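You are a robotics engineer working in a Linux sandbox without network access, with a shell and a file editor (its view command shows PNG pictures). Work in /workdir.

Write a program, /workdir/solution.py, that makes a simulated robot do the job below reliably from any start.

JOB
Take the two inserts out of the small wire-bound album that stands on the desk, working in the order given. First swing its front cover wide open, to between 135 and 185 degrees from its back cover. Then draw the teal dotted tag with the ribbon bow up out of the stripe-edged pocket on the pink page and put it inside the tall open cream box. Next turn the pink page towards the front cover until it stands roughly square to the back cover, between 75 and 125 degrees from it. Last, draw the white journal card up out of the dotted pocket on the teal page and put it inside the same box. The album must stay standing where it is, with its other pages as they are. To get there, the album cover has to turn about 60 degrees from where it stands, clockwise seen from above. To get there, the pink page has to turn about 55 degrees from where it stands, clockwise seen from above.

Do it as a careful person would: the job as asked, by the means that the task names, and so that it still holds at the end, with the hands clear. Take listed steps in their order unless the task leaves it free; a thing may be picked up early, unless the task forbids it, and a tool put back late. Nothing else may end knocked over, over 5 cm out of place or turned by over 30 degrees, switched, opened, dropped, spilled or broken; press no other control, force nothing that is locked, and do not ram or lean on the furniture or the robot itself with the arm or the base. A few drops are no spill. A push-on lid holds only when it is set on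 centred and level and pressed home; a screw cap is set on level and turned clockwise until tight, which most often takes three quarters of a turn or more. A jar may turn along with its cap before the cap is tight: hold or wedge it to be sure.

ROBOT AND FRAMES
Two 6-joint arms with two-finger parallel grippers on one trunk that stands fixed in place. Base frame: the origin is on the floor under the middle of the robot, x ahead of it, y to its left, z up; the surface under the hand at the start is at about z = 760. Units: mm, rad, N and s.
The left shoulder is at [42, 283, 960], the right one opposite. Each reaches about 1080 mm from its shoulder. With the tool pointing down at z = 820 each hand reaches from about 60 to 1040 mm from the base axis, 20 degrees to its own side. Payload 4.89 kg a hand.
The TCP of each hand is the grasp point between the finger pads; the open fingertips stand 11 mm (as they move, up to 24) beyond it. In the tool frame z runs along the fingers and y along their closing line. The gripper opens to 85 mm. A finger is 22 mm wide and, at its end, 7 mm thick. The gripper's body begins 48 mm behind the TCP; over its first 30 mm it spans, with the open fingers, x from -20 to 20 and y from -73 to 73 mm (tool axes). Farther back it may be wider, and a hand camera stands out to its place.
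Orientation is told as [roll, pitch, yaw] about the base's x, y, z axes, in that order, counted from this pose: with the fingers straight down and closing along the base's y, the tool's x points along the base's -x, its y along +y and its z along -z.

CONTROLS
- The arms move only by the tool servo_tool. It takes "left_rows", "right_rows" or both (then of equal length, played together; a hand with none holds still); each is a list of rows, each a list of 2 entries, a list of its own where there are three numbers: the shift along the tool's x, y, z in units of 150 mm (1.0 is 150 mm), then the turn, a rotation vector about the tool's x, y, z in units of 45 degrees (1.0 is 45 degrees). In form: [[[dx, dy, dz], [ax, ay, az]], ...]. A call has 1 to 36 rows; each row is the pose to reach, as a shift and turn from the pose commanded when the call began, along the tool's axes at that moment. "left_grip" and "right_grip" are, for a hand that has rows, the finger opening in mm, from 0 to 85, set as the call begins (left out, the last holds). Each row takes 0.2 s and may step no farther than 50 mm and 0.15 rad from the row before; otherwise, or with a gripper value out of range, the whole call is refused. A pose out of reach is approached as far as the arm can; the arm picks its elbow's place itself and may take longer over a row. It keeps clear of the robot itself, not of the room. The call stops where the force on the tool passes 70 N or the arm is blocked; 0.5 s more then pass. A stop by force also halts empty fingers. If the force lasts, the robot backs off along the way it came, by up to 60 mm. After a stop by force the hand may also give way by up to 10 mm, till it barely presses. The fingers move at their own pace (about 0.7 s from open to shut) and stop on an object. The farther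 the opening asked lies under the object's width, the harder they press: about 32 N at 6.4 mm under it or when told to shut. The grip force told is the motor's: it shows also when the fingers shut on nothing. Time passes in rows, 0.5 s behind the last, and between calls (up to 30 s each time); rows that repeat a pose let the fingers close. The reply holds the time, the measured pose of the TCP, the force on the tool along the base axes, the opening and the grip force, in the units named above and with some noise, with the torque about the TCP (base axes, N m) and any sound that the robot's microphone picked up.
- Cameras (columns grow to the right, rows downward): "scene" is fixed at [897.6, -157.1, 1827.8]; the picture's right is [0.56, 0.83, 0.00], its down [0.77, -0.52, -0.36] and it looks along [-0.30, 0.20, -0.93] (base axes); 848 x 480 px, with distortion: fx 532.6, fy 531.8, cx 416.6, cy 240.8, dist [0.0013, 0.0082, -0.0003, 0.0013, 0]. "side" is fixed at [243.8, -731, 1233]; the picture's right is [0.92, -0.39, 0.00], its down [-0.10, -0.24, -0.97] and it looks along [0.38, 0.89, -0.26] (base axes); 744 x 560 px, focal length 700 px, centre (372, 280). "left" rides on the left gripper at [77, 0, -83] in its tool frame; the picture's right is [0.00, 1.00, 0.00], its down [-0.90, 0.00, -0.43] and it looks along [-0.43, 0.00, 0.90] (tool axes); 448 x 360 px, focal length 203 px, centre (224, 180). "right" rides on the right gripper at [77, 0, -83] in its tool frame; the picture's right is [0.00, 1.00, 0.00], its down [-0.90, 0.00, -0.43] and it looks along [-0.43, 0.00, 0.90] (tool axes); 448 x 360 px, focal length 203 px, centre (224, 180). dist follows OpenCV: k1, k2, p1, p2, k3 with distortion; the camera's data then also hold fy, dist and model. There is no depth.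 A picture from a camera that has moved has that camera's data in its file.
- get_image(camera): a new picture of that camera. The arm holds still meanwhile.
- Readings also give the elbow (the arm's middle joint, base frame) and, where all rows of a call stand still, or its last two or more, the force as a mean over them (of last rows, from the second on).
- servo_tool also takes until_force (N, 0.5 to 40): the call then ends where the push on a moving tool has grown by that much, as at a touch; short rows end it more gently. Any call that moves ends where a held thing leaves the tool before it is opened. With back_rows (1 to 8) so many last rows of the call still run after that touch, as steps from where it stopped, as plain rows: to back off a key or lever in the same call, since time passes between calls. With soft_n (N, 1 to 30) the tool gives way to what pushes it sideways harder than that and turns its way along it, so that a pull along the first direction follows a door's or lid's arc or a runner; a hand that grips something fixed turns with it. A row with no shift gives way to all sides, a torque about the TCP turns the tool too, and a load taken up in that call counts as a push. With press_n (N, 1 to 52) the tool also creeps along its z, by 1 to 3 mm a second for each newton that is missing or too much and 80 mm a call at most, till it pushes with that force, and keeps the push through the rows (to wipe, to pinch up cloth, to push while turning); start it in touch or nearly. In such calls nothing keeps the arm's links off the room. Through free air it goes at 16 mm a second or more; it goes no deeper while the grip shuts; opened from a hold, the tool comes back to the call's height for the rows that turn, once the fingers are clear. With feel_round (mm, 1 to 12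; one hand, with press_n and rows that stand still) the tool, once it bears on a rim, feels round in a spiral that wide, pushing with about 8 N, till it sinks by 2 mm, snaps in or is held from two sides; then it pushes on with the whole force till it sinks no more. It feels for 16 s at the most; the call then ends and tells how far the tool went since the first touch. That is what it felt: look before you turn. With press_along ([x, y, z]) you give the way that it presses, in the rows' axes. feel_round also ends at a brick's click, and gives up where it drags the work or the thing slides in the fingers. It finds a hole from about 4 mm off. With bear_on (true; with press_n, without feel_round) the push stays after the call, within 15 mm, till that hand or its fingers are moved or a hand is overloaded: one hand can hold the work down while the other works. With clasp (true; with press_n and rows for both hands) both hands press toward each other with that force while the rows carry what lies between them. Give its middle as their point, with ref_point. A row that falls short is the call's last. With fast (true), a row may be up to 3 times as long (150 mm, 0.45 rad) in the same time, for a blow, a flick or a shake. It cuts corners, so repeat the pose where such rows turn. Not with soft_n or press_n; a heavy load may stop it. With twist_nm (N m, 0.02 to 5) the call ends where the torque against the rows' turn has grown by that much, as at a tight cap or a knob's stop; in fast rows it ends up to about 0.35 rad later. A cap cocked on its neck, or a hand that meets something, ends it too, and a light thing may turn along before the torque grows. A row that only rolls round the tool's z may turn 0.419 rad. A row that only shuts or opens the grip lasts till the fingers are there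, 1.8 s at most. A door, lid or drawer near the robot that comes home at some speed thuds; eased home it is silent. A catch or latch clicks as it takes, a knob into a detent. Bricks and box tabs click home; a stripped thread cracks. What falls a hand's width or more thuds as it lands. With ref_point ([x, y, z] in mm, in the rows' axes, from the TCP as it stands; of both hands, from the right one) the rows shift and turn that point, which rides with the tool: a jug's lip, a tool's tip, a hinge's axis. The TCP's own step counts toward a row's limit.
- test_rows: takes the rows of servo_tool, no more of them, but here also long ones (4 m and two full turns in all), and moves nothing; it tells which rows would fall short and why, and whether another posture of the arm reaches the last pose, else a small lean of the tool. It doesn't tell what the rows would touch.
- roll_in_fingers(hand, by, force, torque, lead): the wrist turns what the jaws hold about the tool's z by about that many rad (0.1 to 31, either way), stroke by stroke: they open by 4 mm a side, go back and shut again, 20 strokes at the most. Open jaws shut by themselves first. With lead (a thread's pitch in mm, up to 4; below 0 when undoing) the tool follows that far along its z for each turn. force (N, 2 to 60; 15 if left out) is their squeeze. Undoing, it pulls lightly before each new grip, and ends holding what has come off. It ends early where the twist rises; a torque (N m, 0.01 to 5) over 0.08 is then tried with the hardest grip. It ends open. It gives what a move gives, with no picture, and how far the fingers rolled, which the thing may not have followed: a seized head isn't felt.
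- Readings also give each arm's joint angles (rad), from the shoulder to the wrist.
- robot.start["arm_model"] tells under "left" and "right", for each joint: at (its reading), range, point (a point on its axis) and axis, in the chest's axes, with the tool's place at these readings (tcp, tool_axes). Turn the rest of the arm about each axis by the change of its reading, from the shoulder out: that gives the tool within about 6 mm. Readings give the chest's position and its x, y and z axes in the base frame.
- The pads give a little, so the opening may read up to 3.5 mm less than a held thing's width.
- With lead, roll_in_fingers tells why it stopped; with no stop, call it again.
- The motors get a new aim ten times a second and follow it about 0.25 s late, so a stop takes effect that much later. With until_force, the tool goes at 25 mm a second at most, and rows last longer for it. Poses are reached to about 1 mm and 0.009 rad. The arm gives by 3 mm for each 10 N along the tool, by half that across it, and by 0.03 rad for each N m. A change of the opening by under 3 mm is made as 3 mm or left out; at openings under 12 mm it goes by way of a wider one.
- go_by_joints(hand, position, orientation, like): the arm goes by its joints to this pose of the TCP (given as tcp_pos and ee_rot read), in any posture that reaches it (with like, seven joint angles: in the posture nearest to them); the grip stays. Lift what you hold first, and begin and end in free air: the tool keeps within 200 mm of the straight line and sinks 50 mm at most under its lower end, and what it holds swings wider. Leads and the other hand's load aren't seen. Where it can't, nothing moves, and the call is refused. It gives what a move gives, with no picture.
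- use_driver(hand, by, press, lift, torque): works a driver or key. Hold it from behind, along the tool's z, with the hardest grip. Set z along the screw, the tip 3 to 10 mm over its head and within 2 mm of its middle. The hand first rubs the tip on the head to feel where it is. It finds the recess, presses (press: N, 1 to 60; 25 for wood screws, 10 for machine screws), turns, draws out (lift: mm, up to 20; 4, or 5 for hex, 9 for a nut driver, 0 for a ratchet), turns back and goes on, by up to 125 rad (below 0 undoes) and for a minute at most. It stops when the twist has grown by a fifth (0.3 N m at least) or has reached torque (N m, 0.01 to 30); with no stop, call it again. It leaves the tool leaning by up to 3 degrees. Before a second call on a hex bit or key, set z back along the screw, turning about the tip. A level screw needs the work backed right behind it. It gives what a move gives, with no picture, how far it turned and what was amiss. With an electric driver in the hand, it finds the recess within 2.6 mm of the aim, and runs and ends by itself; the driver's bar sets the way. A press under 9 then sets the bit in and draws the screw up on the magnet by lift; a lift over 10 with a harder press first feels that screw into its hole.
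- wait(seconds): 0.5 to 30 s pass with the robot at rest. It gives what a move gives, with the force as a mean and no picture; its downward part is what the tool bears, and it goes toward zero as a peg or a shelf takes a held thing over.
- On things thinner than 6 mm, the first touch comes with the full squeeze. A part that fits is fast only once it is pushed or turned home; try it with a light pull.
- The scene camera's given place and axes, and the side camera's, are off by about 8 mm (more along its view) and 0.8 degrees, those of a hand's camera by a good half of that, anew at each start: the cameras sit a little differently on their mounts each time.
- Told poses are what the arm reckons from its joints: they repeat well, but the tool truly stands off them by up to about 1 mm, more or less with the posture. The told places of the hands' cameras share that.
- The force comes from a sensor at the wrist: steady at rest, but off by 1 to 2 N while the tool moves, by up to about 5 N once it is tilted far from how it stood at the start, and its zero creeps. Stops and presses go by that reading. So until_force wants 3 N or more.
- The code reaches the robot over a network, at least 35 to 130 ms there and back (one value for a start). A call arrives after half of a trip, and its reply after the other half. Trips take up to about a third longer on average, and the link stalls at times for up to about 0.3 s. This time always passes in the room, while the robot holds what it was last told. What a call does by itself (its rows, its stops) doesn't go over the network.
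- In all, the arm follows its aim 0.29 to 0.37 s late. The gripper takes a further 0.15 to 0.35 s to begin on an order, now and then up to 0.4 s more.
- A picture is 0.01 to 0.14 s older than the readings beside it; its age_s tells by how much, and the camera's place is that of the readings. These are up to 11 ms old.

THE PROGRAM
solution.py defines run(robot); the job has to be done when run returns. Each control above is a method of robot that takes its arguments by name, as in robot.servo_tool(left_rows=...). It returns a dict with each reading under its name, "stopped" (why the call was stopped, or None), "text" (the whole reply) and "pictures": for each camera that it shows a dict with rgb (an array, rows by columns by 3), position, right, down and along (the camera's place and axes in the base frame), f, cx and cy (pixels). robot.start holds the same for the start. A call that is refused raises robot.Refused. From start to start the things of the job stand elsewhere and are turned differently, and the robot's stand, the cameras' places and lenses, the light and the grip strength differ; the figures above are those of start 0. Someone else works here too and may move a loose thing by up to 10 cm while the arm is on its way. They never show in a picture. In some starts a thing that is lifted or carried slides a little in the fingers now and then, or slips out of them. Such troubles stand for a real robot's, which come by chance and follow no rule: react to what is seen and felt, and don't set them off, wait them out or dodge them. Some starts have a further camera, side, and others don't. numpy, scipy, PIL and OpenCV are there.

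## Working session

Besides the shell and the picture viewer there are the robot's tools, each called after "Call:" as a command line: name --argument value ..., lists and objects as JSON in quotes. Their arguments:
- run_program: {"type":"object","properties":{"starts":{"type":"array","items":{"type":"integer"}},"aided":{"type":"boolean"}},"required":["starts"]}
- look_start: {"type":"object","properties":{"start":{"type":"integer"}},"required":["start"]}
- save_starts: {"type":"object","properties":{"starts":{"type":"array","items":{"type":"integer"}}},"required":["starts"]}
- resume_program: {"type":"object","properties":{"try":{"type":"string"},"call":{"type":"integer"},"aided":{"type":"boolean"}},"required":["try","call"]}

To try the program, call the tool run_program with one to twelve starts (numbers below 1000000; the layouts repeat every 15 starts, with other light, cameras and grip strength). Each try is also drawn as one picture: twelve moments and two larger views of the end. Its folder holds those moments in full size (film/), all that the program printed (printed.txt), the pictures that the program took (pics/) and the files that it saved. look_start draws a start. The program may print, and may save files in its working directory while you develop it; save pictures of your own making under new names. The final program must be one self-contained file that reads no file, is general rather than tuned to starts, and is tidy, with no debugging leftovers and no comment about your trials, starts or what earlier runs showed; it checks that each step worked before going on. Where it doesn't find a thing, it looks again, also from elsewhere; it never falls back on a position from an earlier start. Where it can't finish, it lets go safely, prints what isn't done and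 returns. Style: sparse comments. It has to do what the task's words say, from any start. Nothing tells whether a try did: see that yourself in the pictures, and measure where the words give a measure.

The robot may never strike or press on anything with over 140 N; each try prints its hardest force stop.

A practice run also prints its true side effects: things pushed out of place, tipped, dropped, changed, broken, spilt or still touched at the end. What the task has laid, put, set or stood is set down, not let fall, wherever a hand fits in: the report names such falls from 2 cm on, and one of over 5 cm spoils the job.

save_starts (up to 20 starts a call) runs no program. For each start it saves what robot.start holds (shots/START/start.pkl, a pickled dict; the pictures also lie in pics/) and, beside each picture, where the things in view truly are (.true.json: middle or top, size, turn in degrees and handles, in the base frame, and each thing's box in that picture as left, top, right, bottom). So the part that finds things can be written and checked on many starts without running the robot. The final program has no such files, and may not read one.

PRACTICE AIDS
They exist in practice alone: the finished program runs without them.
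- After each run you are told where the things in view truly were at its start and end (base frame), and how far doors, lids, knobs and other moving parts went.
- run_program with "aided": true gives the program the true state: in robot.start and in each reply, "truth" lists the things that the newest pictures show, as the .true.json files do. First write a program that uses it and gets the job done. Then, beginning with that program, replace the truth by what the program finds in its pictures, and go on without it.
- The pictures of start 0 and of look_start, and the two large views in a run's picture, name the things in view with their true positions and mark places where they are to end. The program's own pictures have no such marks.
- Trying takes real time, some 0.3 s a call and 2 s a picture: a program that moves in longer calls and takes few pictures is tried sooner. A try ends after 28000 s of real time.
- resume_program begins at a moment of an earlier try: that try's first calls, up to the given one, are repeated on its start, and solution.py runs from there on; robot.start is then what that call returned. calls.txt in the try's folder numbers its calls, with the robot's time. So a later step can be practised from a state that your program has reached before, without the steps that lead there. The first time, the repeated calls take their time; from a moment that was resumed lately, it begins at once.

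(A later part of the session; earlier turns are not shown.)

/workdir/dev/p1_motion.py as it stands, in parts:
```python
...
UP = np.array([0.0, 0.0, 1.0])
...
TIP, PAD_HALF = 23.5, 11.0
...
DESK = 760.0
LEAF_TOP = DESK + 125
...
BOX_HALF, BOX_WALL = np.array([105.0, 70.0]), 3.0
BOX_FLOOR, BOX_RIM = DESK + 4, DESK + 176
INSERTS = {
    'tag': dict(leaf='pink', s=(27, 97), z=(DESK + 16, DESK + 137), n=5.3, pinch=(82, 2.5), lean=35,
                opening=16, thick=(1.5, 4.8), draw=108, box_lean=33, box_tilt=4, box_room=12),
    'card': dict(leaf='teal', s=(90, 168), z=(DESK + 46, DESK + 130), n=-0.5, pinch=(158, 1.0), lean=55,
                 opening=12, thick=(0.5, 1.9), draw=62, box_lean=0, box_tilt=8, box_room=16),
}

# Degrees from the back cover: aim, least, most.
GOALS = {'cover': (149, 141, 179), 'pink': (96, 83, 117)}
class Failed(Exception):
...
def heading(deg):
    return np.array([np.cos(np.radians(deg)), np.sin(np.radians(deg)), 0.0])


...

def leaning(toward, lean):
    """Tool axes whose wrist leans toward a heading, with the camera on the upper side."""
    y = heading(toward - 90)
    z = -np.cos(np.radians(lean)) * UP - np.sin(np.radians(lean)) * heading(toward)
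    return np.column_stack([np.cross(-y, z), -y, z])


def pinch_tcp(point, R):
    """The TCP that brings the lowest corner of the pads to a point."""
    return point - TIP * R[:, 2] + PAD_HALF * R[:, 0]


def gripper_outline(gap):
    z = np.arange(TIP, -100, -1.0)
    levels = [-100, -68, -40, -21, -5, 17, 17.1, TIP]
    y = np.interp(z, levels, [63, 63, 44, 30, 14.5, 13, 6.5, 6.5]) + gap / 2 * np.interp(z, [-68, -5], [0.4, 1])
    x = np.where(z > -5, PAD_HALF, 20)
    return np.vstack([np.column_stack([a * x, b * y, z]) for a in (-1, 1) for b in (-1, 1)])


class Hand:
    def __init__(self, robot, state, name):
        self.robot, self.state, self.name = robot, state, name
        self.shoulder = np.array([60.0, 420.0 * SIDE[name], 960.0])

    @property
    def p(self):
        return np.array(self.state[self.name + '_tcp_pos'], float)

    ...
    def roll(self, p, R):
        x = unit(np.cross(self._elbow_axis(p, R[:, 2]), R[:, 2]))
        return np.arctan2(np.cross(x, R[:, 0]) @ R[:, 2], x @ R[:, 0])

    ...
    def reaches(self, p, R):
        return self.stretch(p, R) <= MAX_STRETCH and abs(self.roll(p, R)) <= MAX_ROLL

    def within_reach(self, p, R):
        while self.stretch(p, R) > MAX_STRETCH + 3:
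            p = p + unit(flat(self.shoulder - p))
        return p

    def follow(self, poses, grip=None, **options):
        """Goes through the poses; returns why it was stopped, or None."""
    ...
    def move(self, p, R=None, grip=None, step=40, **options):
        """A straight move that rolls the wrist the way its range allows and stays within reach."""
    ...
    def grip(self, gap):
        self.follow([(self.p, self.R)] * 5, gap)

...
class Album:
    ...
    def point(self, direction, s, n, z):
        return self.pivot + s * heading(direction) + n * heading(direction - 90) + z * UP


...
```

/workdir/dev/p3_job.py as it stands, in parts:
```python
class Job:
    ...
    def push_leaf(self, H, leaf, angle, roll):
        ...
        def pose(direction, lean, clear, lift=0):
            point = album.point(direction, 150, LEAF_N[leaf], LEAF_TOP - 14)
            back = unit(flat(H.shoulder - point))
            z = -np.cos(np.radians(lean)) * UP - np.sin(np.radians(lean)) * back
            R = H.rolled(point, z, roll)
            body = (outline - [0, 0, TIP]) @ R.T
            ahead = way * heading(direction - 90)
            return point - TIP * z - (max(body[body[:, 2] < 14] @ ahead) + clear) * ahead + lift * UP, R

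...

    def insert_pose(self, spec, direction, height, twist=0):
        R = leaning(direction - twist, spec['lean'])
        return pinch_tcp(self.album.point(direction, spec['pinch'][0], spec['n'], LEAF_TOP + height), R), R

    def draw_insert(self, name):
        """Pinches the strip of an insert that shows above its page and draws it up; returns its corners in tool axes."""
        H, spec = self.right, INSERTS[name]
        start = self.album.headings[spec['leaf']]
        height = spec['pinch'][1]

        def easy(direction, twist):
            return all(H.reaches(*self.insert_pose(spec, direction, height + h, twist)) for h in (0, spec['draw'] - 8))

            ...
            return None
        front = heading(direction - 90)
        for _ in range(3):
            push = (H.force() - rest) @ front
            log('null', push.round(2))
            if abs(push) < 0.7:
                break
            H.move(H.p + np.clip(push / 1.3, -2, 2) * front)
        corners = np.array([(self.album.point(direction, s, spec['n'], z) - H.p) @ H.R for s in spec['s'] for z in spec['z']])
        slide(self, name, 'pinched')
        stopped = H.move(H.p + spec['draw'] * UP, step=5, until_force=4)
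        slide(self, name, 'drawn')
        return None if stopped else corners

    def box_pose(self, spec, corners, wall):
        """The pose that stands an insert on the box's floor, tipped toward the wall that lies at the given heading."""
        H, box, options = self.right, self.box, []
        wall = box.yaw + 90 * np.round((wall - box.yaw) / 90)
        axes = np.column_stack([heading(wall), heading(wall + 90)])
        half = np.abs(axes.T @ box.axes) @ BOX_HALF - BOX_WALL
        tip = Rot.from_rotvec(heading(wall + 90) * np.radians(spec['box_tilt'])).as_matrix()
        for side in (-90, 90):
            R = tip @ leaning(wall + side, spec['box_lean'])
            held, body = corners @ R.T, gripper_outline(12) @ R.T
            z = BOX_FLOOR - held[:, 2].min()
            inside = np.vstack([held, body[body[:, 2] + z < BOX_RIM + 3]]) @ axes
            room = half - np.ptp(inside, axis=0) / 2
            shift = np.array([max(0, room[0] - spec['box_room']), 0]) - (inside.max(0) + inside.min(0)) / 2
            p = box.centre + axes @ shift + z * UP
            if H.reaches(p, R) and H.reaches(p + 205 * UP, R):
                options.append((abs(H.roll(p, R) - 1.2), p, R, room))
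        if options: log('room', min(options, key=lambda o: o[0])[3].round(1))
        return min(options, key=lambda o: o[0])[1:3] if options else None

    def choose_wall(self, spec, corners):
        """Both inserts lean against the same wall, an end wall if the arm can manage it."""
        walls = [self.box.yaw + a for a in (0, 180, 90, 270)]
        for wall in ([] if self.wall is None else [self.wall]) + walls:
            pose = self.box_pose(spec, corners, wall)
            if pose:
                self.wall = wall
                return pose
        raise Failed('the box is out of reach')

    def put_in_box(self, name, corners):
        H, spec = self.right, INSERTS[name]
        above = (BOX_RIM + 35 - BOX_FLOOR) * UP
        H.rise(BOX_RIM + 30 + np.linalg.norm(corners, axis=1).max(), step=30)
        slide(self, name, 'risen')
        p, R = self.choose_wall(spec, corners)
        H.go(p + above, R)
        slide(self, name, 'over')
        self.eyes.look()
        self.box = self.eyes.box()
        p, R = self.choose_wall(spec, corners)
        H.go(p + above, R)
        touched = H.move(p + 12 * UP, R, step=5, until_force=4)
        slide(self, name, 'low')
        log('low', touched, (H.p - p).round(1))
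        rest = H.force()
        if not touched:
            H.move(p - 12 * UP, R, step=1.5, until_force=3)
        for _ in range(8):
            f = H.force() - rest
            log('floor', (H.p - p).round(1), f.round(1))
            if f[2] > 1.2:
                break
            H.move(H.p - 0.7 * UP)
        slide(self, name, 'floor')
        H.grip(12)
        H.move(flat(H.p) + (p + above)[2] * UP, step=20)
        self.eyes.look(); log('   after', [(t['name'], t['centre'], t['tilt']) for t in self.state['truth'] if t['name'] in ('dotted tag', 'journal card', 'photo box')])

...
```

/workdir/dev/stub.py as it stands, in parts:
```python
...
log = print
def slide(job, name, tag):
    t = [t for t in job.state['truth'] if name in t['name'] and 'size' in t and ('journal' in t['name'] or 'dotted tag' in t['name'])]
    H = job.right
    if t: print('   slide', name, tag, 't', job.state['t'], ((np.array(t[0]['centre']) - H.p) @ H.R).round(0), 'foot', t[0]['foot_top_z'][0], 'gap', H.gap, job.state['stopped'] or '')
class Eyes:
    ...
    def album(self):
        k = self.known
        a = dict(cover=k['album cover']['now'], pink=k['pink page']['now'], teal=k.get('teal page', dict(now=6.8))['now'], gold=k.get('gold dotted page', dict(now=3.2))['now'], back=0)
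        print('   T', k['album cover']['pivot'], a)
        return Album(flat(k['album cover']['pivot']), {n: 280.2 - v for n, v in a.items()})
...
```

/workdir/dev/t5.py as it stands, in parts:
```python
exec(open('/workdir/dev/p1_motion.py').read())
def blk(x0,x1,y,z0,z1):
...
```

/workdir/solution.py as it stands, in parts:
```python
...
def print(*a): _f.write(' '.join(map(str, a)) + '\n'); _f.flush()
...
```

View /workdir/pics/m.png

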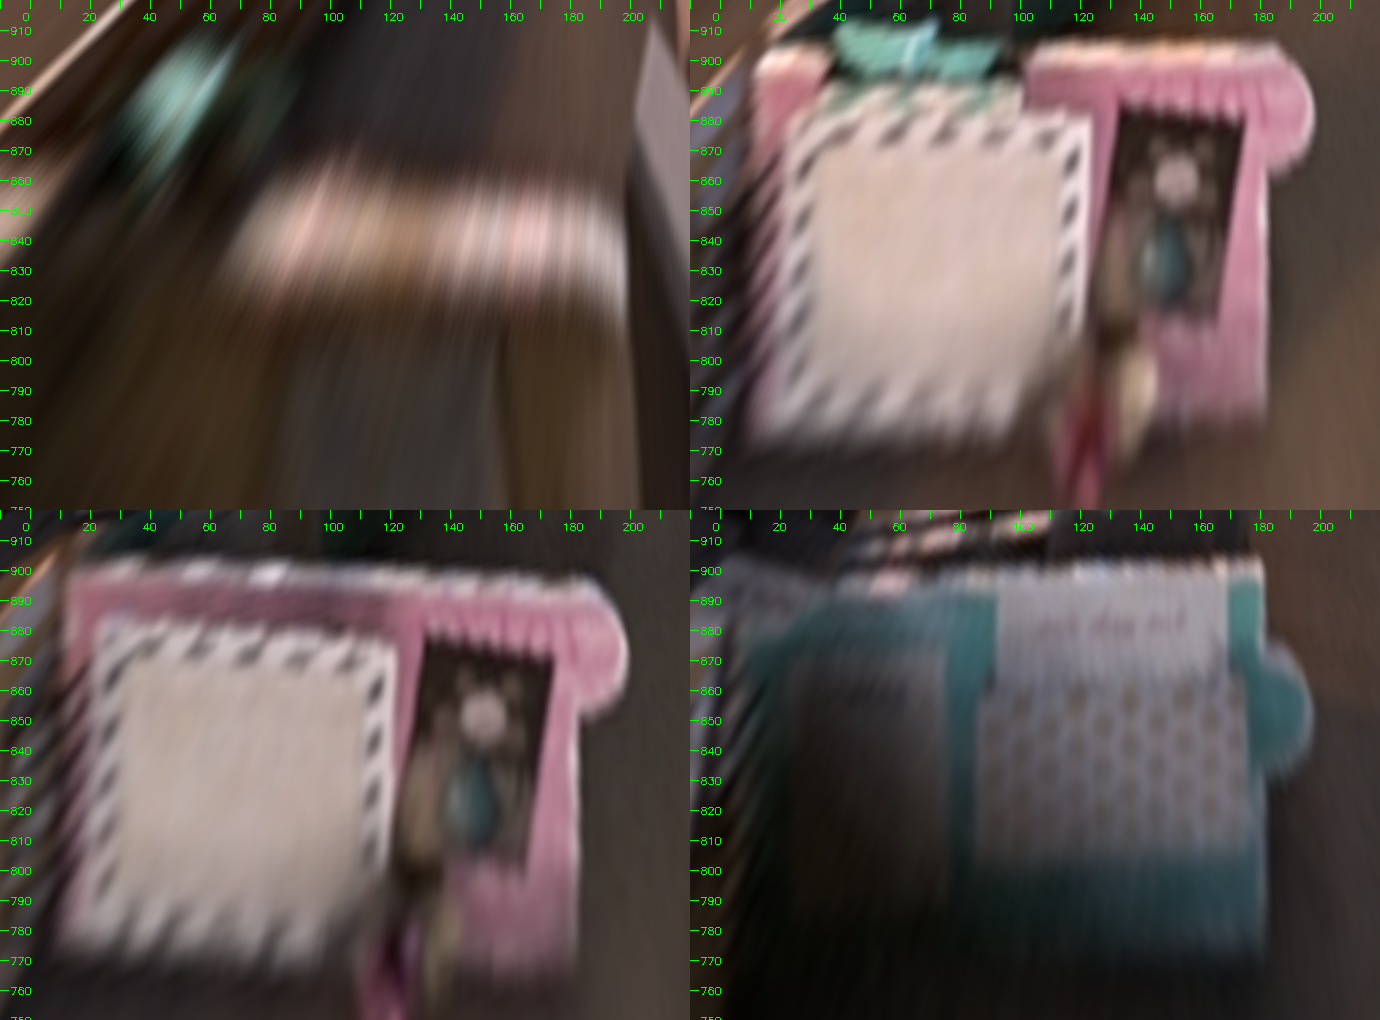

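```bash
cd /workdir && cp dev/p3_job.py dev/p3_job_v1.py && cp dev/p1_motion.py dev/p1_motion_v1.py && python3 - <<'E'
import re
s=open('dev/p1_motion.py').read()
a=s.index("INSERTS = {"); b=s.index("# Degrees from the back cover")
s=s[:a]+'''INSERTS = {
    'tag': dict(leaf='pink', s=(27, 97), z=(DESK + 16, DESK + 137), n=5.3, pinch=(82, 2.0, 35), opening=16,
                thick=(1.5, 4.8), pocket=96, aside=(70, 55), slack=9, hold=(92, 27, 10), box_tilt=4),
    'card': dict(leaf='teal', s=(90, 168), z=(DESK + 46, DESK + 130), n=-0.5, pinch=(158, 1.0, 55), opening=12,
                 thick=(0.5, 1.9), pocket=55, aside=(0, 60), slack=2.5, hold=(142, 19, 10), box_tilt=8),
}

'''+s[b:]
a=s.index("    return np.vstack([np.column_stack([a * x"); b=s.index("class Hand")
s=s[:a]+'''    fingers = [np.column_stack([a * x, b * y, z]) for a in (-1, 1) for b in (-1, 1)]
    blocks = [(x, y, z) for x in (-55, 64, 98) for y in (-25, 25) for z in range(-84, -124, -2)]
    return np.vstack(fingers + [blocks])


'''+s[b:]
open('dev/p1_motion.py','w').write(s)

s=open('dev/p3_job.py').read()
a=s.index("    def insert_pose"); b=s.index("    def draw_insert")
s=s[:a]+'''    def insert_pose(self, spec, direction, height, twist=0):
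        R = leaning(direction - twist, spec['pinch'][2])
        return pinch_tcp(self.album.point(direction, spec['pinch'][0], spec['n'], LEAF_TOP + height), R), R

'''+s[b:]
s=s.replace("for h in (0, spec['draw'] - 8))","for h in (0, spec['pocket']))")
a=s.index("        corners = np.array([(self.album.point"); b=s.index("    def choose_wall")
s=s[:a]+'''        slide(self, name, 'pinched')
        p, R = H.p, H.R
        stopped = H.move(p + (spec['pocket'] - 8) * UP, step=5, until_force=4)
        slide(self, name, 'drawn')
        if stopped:
            return None
        return self.take_deeper(name, direction, p, R)

    def take_deeper(self, name, direction, p, R):
        """Stands the insert on the desk before its page and takes it again with more of the pads."""
        H, spec = self.right, INSERTS[name]
        s, depth, lean = spec['hold']
        for extra in range(0, 100, 5):
            aside = spec['aside'][0] * heading(direction) + (spec['aside'][1] + extra) * heading(direction - 90)
            shift = aside + (DESK - spec['z'][0]) * UP
            hold = self.album.point(direction, s, spec['n'], spec['z'][1] - depth) + shift
            if H.reaches(pinch_tcp(hold, leaning(direction, lean)) + 60 * UP, leaning(direction, lean)):
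                break
        log('extra', extra)
        top, low = p + (spec['pocket'] + 14) * UP, p + shift + spec['slack'] * UP
        path = [top - 6 * UP, top, *steps(top, top + aside), *steps(top + aside, low)]
        stopped = H.follow([(H.within_reach(q, R), R) for q in path])
        slide(self, name, 'aside')
        if stopped:
            raise Failed(f'the {name} fell')
        H.move(p + shift - 2.5 * UP, R, step=1.2, until_force=3)
        slide(self, name, 'stood'); log('   dz', (H.p - p - shift).round(1))
        H.grip(12)
        slide(self, name, 'opened')
        corner, lean0 = H.p + TIP * H.R[:, 2] - PAD_HALF * H.R[:, 0], spec['pinch'][2]
        hold += heading(direction - 90) * ((corner - hold) @ heading(direction - 90))
        poses = []
        for k in np.linspace(0, 1, 9):
            Rk = leaning(direction, lean0 + (lean - lean0) * k)
            poses.append((pinch_tcp((corner - 8 * UP) * (1 - k) + hold * k, Rk), Rk))
        H.follow(poses)
        H.grip(0)
        slide(self, name, 'again')
        if not spec['thick'][0] < H.gap < spec['thick'][1]:
            raise Failed(f'the {name} fell')
        centre = np.array([s, 0, spec['z'][1] - depth])
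        return np.array([(hold + (a - s) * heading(direction) + (z - centre[2]) * UP - H.p) @ H.R for a in spec['s'] for z in spec['z']])

    def box_pose(self, spec, corners, wall):
        """The pose that stands an insert on the box's floor, tipped toward the wall that lies at the given heading."""
        H, box, options = self.right, self.box, []
        wall = box.yaw + 90 * np.round((wall - box.yaw) / 90)
        axes = np.column_stack([heading(wall), heading(wall + 90)])
        half = np.abs(axes.T @ box.axes) @ BOX_HALF - BOX_WALL
        tip = Rot.from_rotvec(heading(wall + 90) * np.radians(spec['box_tilt'])).as_matrix()
        for side in (-90, 90):
            R = tip @ leaning(wall + side, spec['hold'][2])
            held, body = corners @ R.T, gripper_outline(12) @ R.T
            z = BOX_FLOOR - held[:, 2].min()
            inside = np.vstack([held, body[body[:, 2] + z < BOX_RIM + 6]]) @ axes
            room = half - np.ptp(inside, axis=0) / 2
            shift = np.array([max(0, room[0] - 16), 0]) - (inside.max(0) + inside.min(0)) / 2
            p = box.centre + axes @ shift + z * UP
            if H.reaches(p, R) and H.reaches(p + 205 * UP, R):
                options.append((abs(H.roll(p, R) - 1.2), p, R, room))
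        if options: log('room', min(options, key=lambda o: o[0])[3].round(1))
        return min(options, key=lambda o: o[0])[1:3] if options else None

'''+s[b:]
s=s.replace("H.move(p + 12 * UP, R, step=5, until_force=4)","H.move(p + 22 * UP, R, step=5, until_force=4)")
s=s.replace("body = (outline - [0, 0, TIP]) @ R.T","body = (outline - [0, 0, TIP]) @ R.T")
open('dev/p3_job.py','w').write(s)
s=open('dev/p1_motion.py').read()
s=s.replace("def leaning(",'''def steps(a, b, most=42):
    return list(np.linspace(a, b, int(np.linalg.norm(b - a) / most) + 2)[1:])


def leaning(''',1)
open('dev/p1_motion.py','w').write(s)
E
cat dev/p1_motion.py dev/p3_job.py dev/stub.py > solution.py; python3 -c "import solution"; rm -f log.txt
```

```text
(no output)
```

Call:
run_program --starts '[14,4]' --aided true

```text
start 14: the program ran to its end; ended at 325 s after 205 calls; force stops 0; side effects: none; picture: runs/021_start14/film.png
truly, at the start (base frame, mm): album cover middle [876.0, 135.0, 822.0], turned to 100.0 degrees (shut 0.0, open 194.0); dotted tag middle [940.0, 80.0, 840.0], turned -125.0 degrees; photo box middle [540.0, -432.0, 848.0], turned 95.0 degrees; pink page middle [925.0, 55.0, 820.0], turned to 45.0 degrees (shut 0.0, open 186.0); journal card middle [987.0, 1.0, 848.0], turned -86.0 degrees
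truly, at the end (base frame, mm): album cover middle [912.0, 208.0, 822.0], turned to 147.5 degrees (shut 0.0, open 194.0); dotted tag middle [786.0, -24.0, 762.0], turned -178.0 degrees; photo box middle [540.0, -432.0, 848.0], turned 95.0 degrees; pink page middle [886.0, 124.0, 820.0], turned to 96.7 degrees (shut 0.0, open 186.0); journal card middle [517.0, -392.0, 765.0], turned 5.0 degrees; teal page middle [986.0, 31.0, 823.0], turned to 7.1 degrees (shut 0.0, open 182.0); gold dotted page middle [998.0, 34.0, 826.0], turned to 1.7 degrees (shut 0.0, open 178.0); scrapbook album middle [995.0, 38.0, 822.0], turned -90.0 degrees; scrapbook layout middle [1105.0, -85.0, 913.0], turned -90.0 degrees; metal table lamp middle [1000.0, 434.0, 1081.0], turned -90.0 degrees; clips drawer middle [1271.0, 10.0, 1009.0], slid to -0.0 (shut 0.0, open 240.0); lid middle [1046.0, -340.0, 856.0], turned -112.0 degrees; lamp shade middle [1000.0, 434.0, 1289.0], turned to 0.0 degrees (shut 0.0, open 360.0); pencil middle [1200.0, 80.0, 1194.0], turned -84.0 degrees; twine drawer middle [1271.0, 10.0, 908.0], slid to 0.0 (shut 0.0, open 240.0); brads drawer middle [1271.0, -152.0, 1009.0], slid to -0.0 (shut 0.0, open 240.0)
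truly, parts that move: album cover turns from 0 (shut) to 194 (open) degrees: 100 at the start, 100 to 148.3 on the way, 147.5 at the end; pink page turns from 0 (shut) to 186 (open) degrees: 45 at the start, 44.8 to 96.7 on the way, 96.7 at the end; teal page turns from 0 (shut) to 182 (open) degrees: 6.8 at the start, 6 to 16.1 on the way, 7.1 at the end; gold dotted page turns from 0 (shut) to 178 (open) degrees: 3.2 at the start, 1.7 to 3.2 on the way, 1.7 at the end; clips drawer slides from 0 (shut) to 240 (open) mm: -0 at the start, -0 to -0 on the way, -0 at the end; gold drawer slides from 0 (shut) to 240 (open) mm: 0 at the start, 0 to 0 on the way, 0 at the end; twine drawer slides from 0 (shut) to 240 (open) mm: 0 at the start, 0 to 0 on the way, 0 at the end; brads drawer slides from 0 (shut) to 240 (open) mm: -0 at the start, -0 to -0 on the way, -0 at the end

start 4: the program ran to its end; ended at 238 s after 147 calls; force stops 0; side effects: none; picture: runs/021_start4/film.png
truly, at the start (base frame, mm): album cover middle [826.0, 85.0, 822.0], turned to 100.0 degrees (shut 0.0, open 194.0); dotted tag middle [890.0, 30.0, 840.0], turned -125.0 degrees; photo box middle [582.0, -358.0, 848.0], turned 38.0 degrees; pink page middle [875.0, 5.0, 820.0], turned to 45.0 degrees (shut 0.0, open 186.0); journal card middle [937.0, -49.0, 848.0], turned -86.0 degrees
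truly, at the end (base frame, mm): album cover middle [863.0, 159.0, 822.0], turned to 148.0 degrees (shut 0.0, open 194.0); dotted tag middle [751.0, 103.0, 762.0], turned -82.0 degrees; photo box middle [582.0, -358.0, 848.0], turned 38.0 degrees; pink page middle [836.0, 74.0, 820.0], turned to 96.3 degrees (shut 0.0, open 186.0); journal card middle [602.0, -317.0, 765.0], turned -52.0 degrees; teal page middle [937.0, -18.0, 823.0], turned to 6.7 degrees (shut 0.0, open 182.0); gold dotted page middle [947.0, -16.0, 826.0], turned to 2.5 degrees (shut 0.0, open 178.0); scrapbook album middle [945.0, -12.0, 822.0], turned -90.0 degrees; scrapbook layout middle [1055.0, -135.0, 913.0], turned -90.0 degrees; metal table lamp middle [950.0, 384.0, 1081.0], turned -90.0 degrees; clips drawer middle [1221.0, -40.0, 1009.0], slid to -0.0 (shut 0.0, open 240.0); lamp shade middle [950.0, 384.0, 1289.0], turned to 0.0 degrees (shut 0.0, open 360.0); lid middle [996.0, -390.0, 856.0], turned -112.0 degrees; pencil middle [1150.0, 30.0, 1194.0], turned -84.0 degrees; twine drawer middle [1221.0, -40.0, 908.0], slid to 0.0 (shut 0.0, open 240.0); gold drawer middle [1221.0, -40.0, 1109.0], slid to 0.0 (shut 0.0, open 240.0)
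truly, parts that move: album cover turns from 0 (shut) to 194 (open) degrees: 100 at the start, 100 to 148.3 on the way, 148 at the end; pink page turns from 0 (shut) to 186 (open) degrees: 45 at the start, 39.2 to 96.3 on the way, 96.3 at the end; teal page turns from 0 (shut) to 182 (open) degrees: 6.8 at the start, 6.3 to 6.9 on the way, 6.7 at the end; gold dotted page turns from 0 (shut) to 178 (open) degrees: 3.2 at the start, 2.5 to 3.2 on the way, 2.5 at the end; clips drawer slides from 0 (shut) to 240 (open) mm: -0 at the start, -0 to -0 on the way, -0 at the end; gold drawer slides from 0 (shut) to 240 (open) mm: 0 at the start, 0 to 0 on the way, 0 at the end; twine drawer slides from 0 (shut) to 240 (open) mm: 0 at the start, 0 to 0 on the way, 0 at the end; brads drawer slides from 0 (shut) to 240 (open) mm: -0 at the start, -0 to -0 on the way, -0 at the end
```

```bash
cd /workdir && cut -c1-200 runs/021_start14/log.txt; echo; cut -c1-200 runs/021_start4/log.txt
```

```text
   T [978.0, 130.0, 822.0] {'cover': 100.0, 'pink': 45.0, 'teal': 6.8, 'gold': 3.2, 'back': 0}
   box [540.0, -432.0, 848.0] 95.0
   T [978.0, 130.0, 822.0] {'cover': 100.0, 'pink': 45.0, 'teal': 6.8, 'gold': 3.2, 'back': 0}
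   T [977.0, 130.0, 822.0] {'cover': 148.3, 'pink': 45.0, 'teal': 6.7, 'gold': 3.1, 'back': 0}
hold [-0.2  0.  -0.6]
   T [977.0, 130.0, 822.0] {'cover': 148.2, 'pink': 44.9, 'teal': 6.6, 'gold': 3.1, 'back': 0}
tag twist 0 give 0.0
shut 2.0 3.5 [ 0.7 -0.  -0.7]
null -0.52
   slide tag pinched t 64.6 [-21.   0.  73.] foot 776.0 gap 3.5 
   slide tag drawn t 67.0 [-47.   1. 111.] foot 776.0 gap 0.0 stopped in row 10 (right hand): the held thing left the tool; the commanded pose is now the measured one
   T [977.0, 130.0, 822.0] {'cover': 148.1, 'pink': 47.3, 'teal': 6.5, 'gold': 3.0, 'back': 0}
tag twist 0 give 0.0
shut 2.0 3.5 [ 0.1  0.5 -0.8]
null -1.64
null -0.4
   slide tag pinched t 87.2 [-22.  -0.  73.] foot 776.0 gap 3.5 
   slide tag drawn t 88.9 [-39.  -1.  97.] foot 776.0 gap 0.0 stopped in row 7 (right hand): the held thing left the tool; the commanded pose is now the measured one
   T [977.0, 130.0, 822.0] {'cover': 148.1, 'pink': 49.1, 'teal': 6.4, 'gold': 2.9, 'back': 0}
tag twist 0 give 0.0
shut 2.0 3.5 [ 0.4 -0.1  0.2]
null -1.33
null -0.77
null -0.66
   slide tag pinched t 111.0 [-22.  -0.  73.] foot 776.0 gap 3.2 
   slide tag drawn t 115.3 [-23.  -1.  74.] foot 863.0 gap 3.2 
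extra 0
   slide tag aside t 117.6 [-22.  -1.  74.] foot 769.0 gap 3.2 
   slide tag stood t 120.3 [-23.  -1.  74.] foot 760.0 gap 3.2 stopped in row 10 (right hand): the force on the tool changed by as much as was asked; the commanded pose now lies on the row's line, as 
   dz [ 0.2 -0.4  0.7]
   slide tag opened t 122.4 [-23.   2.  73.] foot 760.0 gap 12.0 
   slide tag again t 127.2 [13. -2. 59.] foot 760.0 gap 3.2 
   slide tag risen t 129.3 [-115.   35.  294.] foot 760.0 gap 0.0 stopped in row 8 (right hand): the held thing left the tool; the commanded pose is now the measured one
room [39.5 22. ]
   slide tag over t 134.1 [-338.  380.  249.] foot 760.0 gap 0.0 
   box [540.0, -432.0, 848.0] 95.0
room [39.5 22. ]
   slide tag low t 144.0 [-308.  366.   65.] foot 760.0 gap 0.0 
low None [ 0.3  0.2 22.3]
floor [  0.2   0.5 -12.3] [ 0.2  0.3 -0.4]
floor [  0.2   0.5 -12.3] [ 0.1  0.6 -0.4]
floor [  0.4  -0.1 -13.4] [ 0.5  0.2 -0.3]
floor [  0.1  -0.1 -14.2] [ 0.3  0.6 -0.3]
floor [  0.3  -0.7 -14.9] [ 0.3  0.2 -0.3]
floor [  0.2  -0.9 -15.8] [ 0.4  0.1 -0.2]
floor [ -0.1  -0.2 -16.2] [ 0.1  0.1 -0.2]
floor [ -0.1  -0.1 -16.9] [ 0.5  0.2 -0.6]
   slide tag floor t 166.9 [-298.  367.   26.] foot 760.0 gap 0.0 
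   after [('dotted tag', [810.0, -32.0, 762.0], 90), ('photo box', [540.0, -432.0, 848.0], 0), ('journal card', [989.0, 1.0, 848.0], 0)]
   T [977.0, 130.0, 822.0] {'cover': 147.8, 'pink': 50.8, 'teal': 6.1, 'gold': 2.5, 'back': 0}
   T [977.0, 130.0, 822.0] {'cover': 147.8, 'pink': 96.6, 'teal': 6.0, 'gold': 2.5, 'back': 0}
card twist 16 give 7.5
shut 1.0 2.4 [-0.8 -0.2  1.1]
shut 1.0 1.3 [-0.1  0.3  0.6]
null -0.4
   slide card pinched t 217.2 [-26.  -1.  69.] foot 806.0 gap 1.3 
   slide card drawn t 218.8 [-46.  -0.  81.] foot 806.0 gap 0.0 stopped in row 6 (right hand): the held thing left the tool; the commanded pose is now the measured one
   T [977.0, 130.0, 822.0] {'cover': 147.7, 'pink': 96.6, 'teal': 14.5, 'gold': 2.6, 'back': 0}
card twist 0 give 0.0
shut 1.0 1.3 [-0.2  0.7  0. ]
null 0.11
   slide card pinched t 237.2 [-27.   0.  67.] foot 806.0 gap 1.3 
   slide card drawn t 238.7 [-46.  -0.  81.] foot 806.0 gap 0.0 stopped in row 6 (right hand): the held thing left the tool; the commanded pose is now the measured one
   T [977.0, 130.0, 822.0] {'cover': 147.6, 'pink': 96.6, 'teal': 15.1, 'gold': 2.5, 'back': 0}
card twist 0 give 0.0
shut 1.0 1.3 [-0.1  0.1  0. ]
null -0.39
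   slide card pinched t 256.6 [-26.  -0.  68.] foot 806.0 gap 1.3 
   slide card drawn t 259.2 [-26.   0.  68.] foot 853.0 gap 1.3 
extra 30
   slide card aside t 261.6 [-26.   0.  67.] foot 763.0 gap 1.3 
   slide card stood t 263.4 [-26.   0.  68.] foot 760.0 gap 1.3 stopped in row 5 (right hand): the force on the tool changed by as much as was asked; the commanded pose now lies on the row's line, as 
   dz [ 0.2 -0.2 -0.7]
   slide card opened t 265.5 [-25.   3.  67.] foot 760.0 gap 12.0 
   slide card again t 270.1 [-4. -1. 49.] foot 760.0 gap 1.3 
   slide card risen t 272.4 [-4.  0. 49.] foot 976.0 gap 1.3 
room [34.9  8.5]
   slide card over t 276.1 [-4. -0. 51.] foot 968.0 gap 1.3 
   box [540.0, -432.0, 848.0] 95.0
room [34.9  8.5]
   slide card low t 285.9 [-4. -0. 51.] foot 783.0 gap 1.3 
low None [-0.1  0.1 21.6]
floor [-0.6 -0.1  3.6] [-0.3 -0.1 -0.1]
floor [-0.8  0.   3.4] [-0.2  0.   1.7]
   slide card floor t 293.9 [-5.  0. 52.] foot 764.0 gap 1.3 
   after [('dotted tag', [786.0, -24.0, 762.0], 90), ('photo box', [540.0, -432.0, 848.0], 0), ('journal card', [517.0, -392.0, 765.0], 90)]
   T [977.0, 129.0, 822.0] {'cover': 147.5, 'pink': 96.7, 'teal': 15.7, 'gold': 2.2, 'back': 0}
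   T [977.0, 129.0, 822.0] {'cover': 147.5, 'pink': 96.7, 'teal': 7.1, 'gold': 1.7, 'back': 0}

   T [928.0, 80.0, 822.0] {'cover': 100.0, 'pink': 45.0, 'teal': 6.8, 'gold': 3.2, 'back': 0}
   box [582.0, -358.0, 848.0] 38.0
   T [928.0, 80.0, 822.0] {'cover': 100.0, 'pink': 45.0, 'teal': 6.8, 'gold': 3.2, 'back': 0}
   T [927.0, 80.0, 822.0] {'cover': 148.3, 'pink': 45.0, 'teal': 6.8, 'gold': 3.2, 'back': 0}
hold [ 0.2  0.  -0.7]
   T [927.0, 80.0, 822.0] {'cover': 148.3, 'pink': 45.0, 'teal': 6.8, 'gold': 3.1, 'back': 0}
tag twist 0 give 0.0
shut 2.0 3.7 [ 0.1  0.2 -0.3]
null -1.41
null -0.3
   slide tag pinched t 65.7 [-22.  -0.  73.] foot 776.0 gap 3.7 
   slide tag drawn t 67.7 [-43.  -0. 102.] foot 776.0 gap 0.0 stopped in row 8 (right hand): the held thing left the tool; the commanded pose is now the measured one
   T [927.0, 80.0, 822.0] {'cover': 148.2, 'pink': 46.8, 'teal': 6.7, 'gold': 3.0, 'back': 0}
tag twist 0 give 0.0
shut 2.0 3.7 [-0.5  0.4 -0.7]
null -1.02
null -0.24
   slide tag pinched t 87.3 [-21.   0.  73.] foot 776.0 gap 3.7 
   slide tag drawn t 91.6 [-21.   0.  73.] foot 863.0 gap 3.7 
extra 0
   slide tag aside t 94.0 [-22.  -1.  73.] foot 769.0 gap 3.7 
   slide tag stood t 96.9 [-21.  -0.  73.] foot 760.0 gap 3.7 stopped in row 11 (right hand): the force on the tool changed by as much as was asked; the commanded pose now lies on the row's line, as f
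   dz [-0.5 -0.2  0.9]
   slide tag opened t 99.0 [-22.   1.  73.] foot 760.0 gap 11.9 
   slide tag again t 103.7 [12. -3. 58.] foot 760.0 gap 2.7 
   slide tag risen t 105.2 [-11.  28. 193.] foot 760.0 gap 0.0 stopped in row 5 (right hand): the held thing left the tool; the commanded pose is now the measured one
room [39.5 22.4]
   slide tag over t 108.2 [119. 415. 325.] foot 760.0 gap 0.0 
   box [582.0, -358.0, 848.0] 38.0
room [39.5 22.4]
   slide tag low t 118.1 [149. 401. 146.] foot 760.0 gap 0.0 
low None [ 0.3  0.7 21.9]
floor [ -0.6  -0.7 -11.8] [ 0.1 -0.6 -0.5]
floor [  0.    0.2 -12.8] [ 0.3 -0.5 -0.4]
floor [  0.4  -0.8 -13.3] [ 0.3 -0.2 -0.4]
floor [  0.1  -0.6 -14.3] [ 0.3 -0.3 -0.4]
floor [  0.   -0.7 -14.9] [ 0.3 -0.2 -0.4]
floor [  0.2   0.3 -15.6] [ 0.3 -0.5 -0.4]
floor [ -0.1   0.5 -16.4] [ 0.2 -0.4  0.1]
floor [ -0.1   0.5 -16.4] [ 0.1 -0.3  0.5]
   slide tag floor t 141.3 [157. 400. 103.] foot 760.0 gap 0.0 
   after [('dotted tag', [807.0, 20.0, 762.0], 90), ('photo box', [582.0, -358.0, 848.0], 0), ('journal card', [938.0, -49.0, 848.0], 0)]
   T [927.0, 80.0, 822.0] {'cover': 148.1, 'pink': 39.3, 'teal': 6.4, 'gold': 2.7, 'back': 0}
   T [927.0, 80.0, 822.0] {'cover': 148.1, 'pink': 96.2, 'teal': 6.3, 'gold': 2.7, 'back': 0}
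card twist 0 give 0.0
shut 1.0 1.4 [-0.4  0.6  0.3]
null 0.08
   slide card pinched t 182.5 [-26.   1.  68.] foot 806.0 gap 1.4 
   slide card drawn t 185.2 [-25.  -0.  68.] foot 853.0 gap 1.4 
extra 0
   slide card aside t 187.4 [-26.   0.  68.] foot 763.0 gap 1.4 
   slide card stood t 189.1 [-26.  -0.  69.] foot 760.0 gap 1.4 stopped in row 5 (right hand): the force on the tool changed by as much as was asked; the commanded pose now lies on the row's line, as 
   dz [-0.1 -0.5  0.1]
   slide card opened t 191.3 [-25.   3.  69.] foot 760.0 gap 11.9 
   slide card again t 195.9 [-2.  0. 49.] foot 760.0 gap 1.4 
   slide card risen t 199.2 [-2. -1. 49.] foot 976.0 gap 1.4 
room [34.9  8.3]
   slide card over t 202.0 [-4.  0. 53.] foot 966.0 gap 1.4 
   box [582.0, -358.0, 848.0] 38.0
room [34.9  8.3]
   slide card low t 211.9 [-3.  0. 53.] foot 782.0 gap 1.4 
low None [ 0.6 -0.2 22.1]
floor [-0.3  0.6  4.6] [0.3 0.5 0.8]
floor [-0.5  0.5  4.3] [1.  0.8 2.4]
   slide card floor t 219.7 [-3.  0. 53.] foot 764.0 gap 1.4 
   after [('dotted tag', [751.0, 103.0, 762.0], 90), ('photo box', [582.0, -358.0, 848.0], 0), ('journal card', [602.0, -317.0, 765.0], 90)]
   T [927.0, 80.0, 822.0] {'cover': 148.0, 'pink': 96.3, 'teal': 6.7, 'gold': 2.5, 'back': 0}
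   T [927.0, 80.0, 822.0] {'cover': 148.0, 'pink': 96.3, 'teal': 6.7, 'gold': 2.5, 'back': 0}
```

```bash
cd /workdir && sed -n 28,75p runs/021_start4/calls.txt | cut -c1-170; ls runs/021_start4/film
```

```text
28 43.9 s servo_tool
29 46.3 s servo_tool
30 48.7 s servo_tool
31 50.5 s servo_tool
32 50.5 s get_image
33 51.9 s servo_tool
34 51.9 s get_image
35 54.5 s servo_tool
36 55.6 s servo_tool
37 55.7 s get_image
38 56.8 s servo_tool
39 59.2 s servo_tool
40 60.3 s wait
41 62.5 s servo_tool
42 63.6 s wait
43 64.5 s servo_tool
44 65.7 s wait
45 67.7 s servo_tool
46 70.0 s servo_tool
47 71.3 s servo_tool
48 72.7 s servo_tool
49 72.7 s get_image
50 74.1 s servo_tool
51 74.1 s get_image
52 75.7 s servo_tool
53 76.8 s servo_tool
54 76.9 s get_image
55 78.0 s servo_tool
56 80.6 s servo_tool
57 81.7 s wait
58 84.1 s servo_tool
59 85.2 s wait
60 86.1 s servo_tool
61 87.3 s wait
62 91.6 s servo_tool
63 94.0 s servo_tool
64 96.9 s servo_tool
65 99.0 s servo_tool
66 101.5 s servo_tool
67 103.7 s servo_tool
68 105.2 s servo_tool
69 108.2 s servo_tool
70 108.2 s get_image
71 109.2 s servo_tool
72 117.1 s servo_tool
73 118.1 s servo_tool
74 119.2 s wait
75 124.6 s servo_tool
00_0s.png
01_18s.png
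02_42s.png
03_55s.png
04_71s.png
05_92s.png
06_109s.png
07_132s.png
08_154s.png
09_173s.png
10_211s.png
11_238s.png
```

View /workdir/runs/021_start4/film.png

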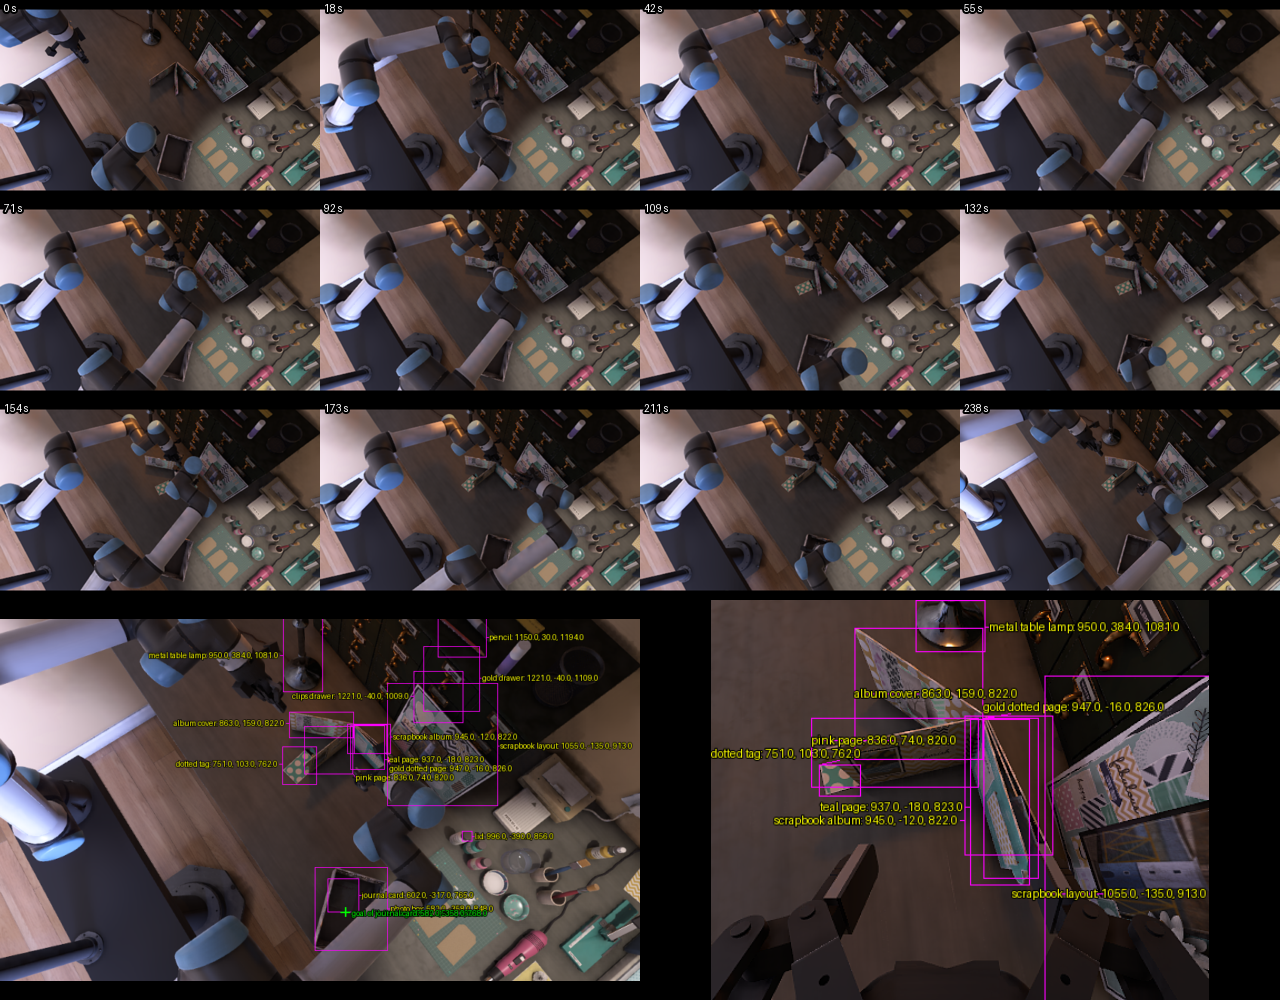

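```bash
cd /workdir && cat > dev/e14.py <<'E'
def run(robot):
    st = dict(robot.start); H = Hand(robot, st, 'right')
    def show(tag):
        t = [t for t in st['truth'] if t['name'] == 'dotted tag']
        print(tag, 't', st['t'], 'z', H.p[2], 'gap', H.gap, 'gf', st['right_gripper_force'], 'F', st['right_contact_force'], *([((np.array(t[0]['centre']) - H.p) @ H.R).round(0), t[0]['foot_top_z'], t[0]['tilt']] if t else []), (st.get('stopped') or '')[:70])
    show('start')
    for k in range(10):
        H.move(H.p + (10 if k < 4 else 30) * UP); show(k)
        if H.gap < 0.5: print(st['text']); break
E
cat dev/p1_motion.py dev/e14.py > solution.py
```

```text
(no output)
```

Call:
resume_program --try "021_start4" --call 67 --aided true

```text
start 4: the program ran to its end; ended at 108 s after 4 calls; force stops 0; side effects: album is still touched; album gold is still touched; album teal is still touched; picture: runs/022_start4/film.png
truly, at the start (base frame, mm): album cover middle [826.0, 85.0, 822.0], turned to 100.0 degrees (shut 0.0, open 194.0); dotted tag middle [890.0, 30.0, 840.0], turned -125.0 degrees; photo box middle [582.0, -358.0, 848.0], turned 38.0 degrees; pink page middle [875.0, 5.0, 820.0], turned to 45.0 degrees (shut 0.0, open 186.0); journal card middle [937.0, -49.0, 848.0], turned -86.0 degrees
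truly, at the end (base frame, mm): album cover middle [863.0, 159.0, 822.0], turned to 148.2 degrees (shut 0.0, open 194.0); dotted tag middle [821.0, -6.0, 818.0], turned -126.0 degrees; photo box middle [582.0, -358.0, 848.0], turned 38.0 degrees; pink page middle [871.0, 8.0, 820.0], turned to 47.7 degrees (shut 0.0, open 186.0); journal card middle [938.0, -49.0, 848.0], turned -86.0 degrees; scrapbook album middle [945.0, -12.0, 823.0], turned -90.0 degrees; gold dotted page middle [946.0, -16.0, 826.0], turned to 2.9 degrees (shut 0.0, open 178.0); teal page middle [937.0, -18.0, 823.0], turned to 6.5 degrees (shut 0.0, open 182.0); scrapbook layout middle [1055.0, -135.0, 913.0], turned -90.0 degrees; purple drawer middle [1221.0, 123.0, 908.0], slid to 0.0 (shut 0.0, open 240.0); twine drawer middle [1221.0, -40.0, 908.0], slid to 0.0 (shut 0.0, open 240.0); white drawer middle [1221.0, 123.0, 808.0], slid to 0.0 (shut 0.0, open 240.0); yellow drawer middle [1221.0, 123.0, 1009.0], slid to 0.0 (shut 0.0, open 240.0); tickets drawer middle [1221.0, -40.0, 808.0], slid to 0.0 (shut 0.0, open 240.0); clips drawer middle [1221.0, -40.0, 1009.0], slid to -0.0 (shut 0.0, open 240.0); metal table lamp middle [950.0, 384.0, 1081.0], turned -90.0 degrees
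truly, parts that move: album cover turns from 0 (shut) to 194 (open) degrees: 100 at the start, 100 to 148.3 on the way, 148.2 at the end; pink page turns from 0 (shut) to 186 (open) degrees: 45 at the start, 45 to 50 on the way, 47.7 at the end; teal page turns from 0 (shut) to 182 (open) degrees: 6.8 at the start, 6.5 to 6.8 on the way, 6.5 at the end; gold dotted page turns from 0 (shut) to 178 (open) degrees: 3.2 at the start, 2.9 to 3.2 on the way, 2.9 at the end; clips drawer slides from 0 (shut) to 240 (open) mm: -0 at the start, -0 to -0 on the way, -0 at the end; gold drawer slides from 0 (shut) to 240 (open) mm: 0 at the start, 0 to 0 on the way, 0 at the end; twine drawer slides from 0 (shut) to 240 (open) mm: 0 at the start, 0 to 0 on the way, 0 at the end; brads drawer slides from 0 (shut) to 240 (open) mm: -0 at the start, -0 to -0 on the way, -0 at the end
start t 103.7 z 879.1 gap 2.7 gf 19.6 F [-0.7, -0.5, -0.7] [12. -3. 58.] [760.0, 889.0] 2 
0 t 104.6 z 888.5 gap 2.7 gf 19.6 F [-1.4, -0.3, -0.8] [12. -2. 58.] [770.0, 898.0] 2 
1 t 105.6 z 899.3 gap 2.7 gf 19.3 F [-0.5, -0.2, -1.1] [12. -2. 58.] [780.0, 909.0] 2 
2 t 106.5 z 908.6 gap 2.7 gf 19.2 F [-0.8, -0.9, -0.7] [12. -2. 58.] [790.0, 918.0] 2 
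3 t 107.6 z 919.0 gap 0.0 gf 20.7 F [-0.8, -0.4, -1.1] [  5.  27. 103.] [760.0, 875.0] 28 stopped in row 1 (right hand): the held thing left the tool; the comma
t: 107.6
left_tcp_pos: [932.6, 66.3, 906.7]
left_ee_rot: [0.618, 0.007, -2.705]
left_contact_force: [-0.2, -0.6, 9.7]
left_still pressing with: 10
left_ft_torque: [-0.21, -0.03, -0.06]
left_finger_gap: 0.0
left_gripper_force: 14.3
left_joint angles: [0.113, 1.026, 0.0, 0.834, 2.22, 1.058, -2.498]
left_elbow: [420.1, 371.9, 1179.8]
right_tcp_pos: [785.6, -8.4, 919.0]
right_ee_rot: [0.0, 0.175, -2.203]
right_contact_force: [-0.8, -0.4, -1.1]
right_ft_torque: [0.09, -0.13, -0.01]
right_finger_gap: 0.0
right_gripper_force: 20.7
right_joint angles: [0.325, 0.815, 0.0, 1.035, 1.993, 1.47, 2.534]
right_elbow: [351.0, -314.9, 1251.0]
right joints allow a turn about the tool's z of: [0.524, -5.585]
chest position: [-0.3, -0.2, 959.9]
chest axes: [[1.0, 0.0, 0.0004], [0.0, 1.0, 0.0], [-0.0004, 0.0, 1.0]]
stopped in row 1 (right hand): the held thing left the tool; the commanded pose is now the measured one
```

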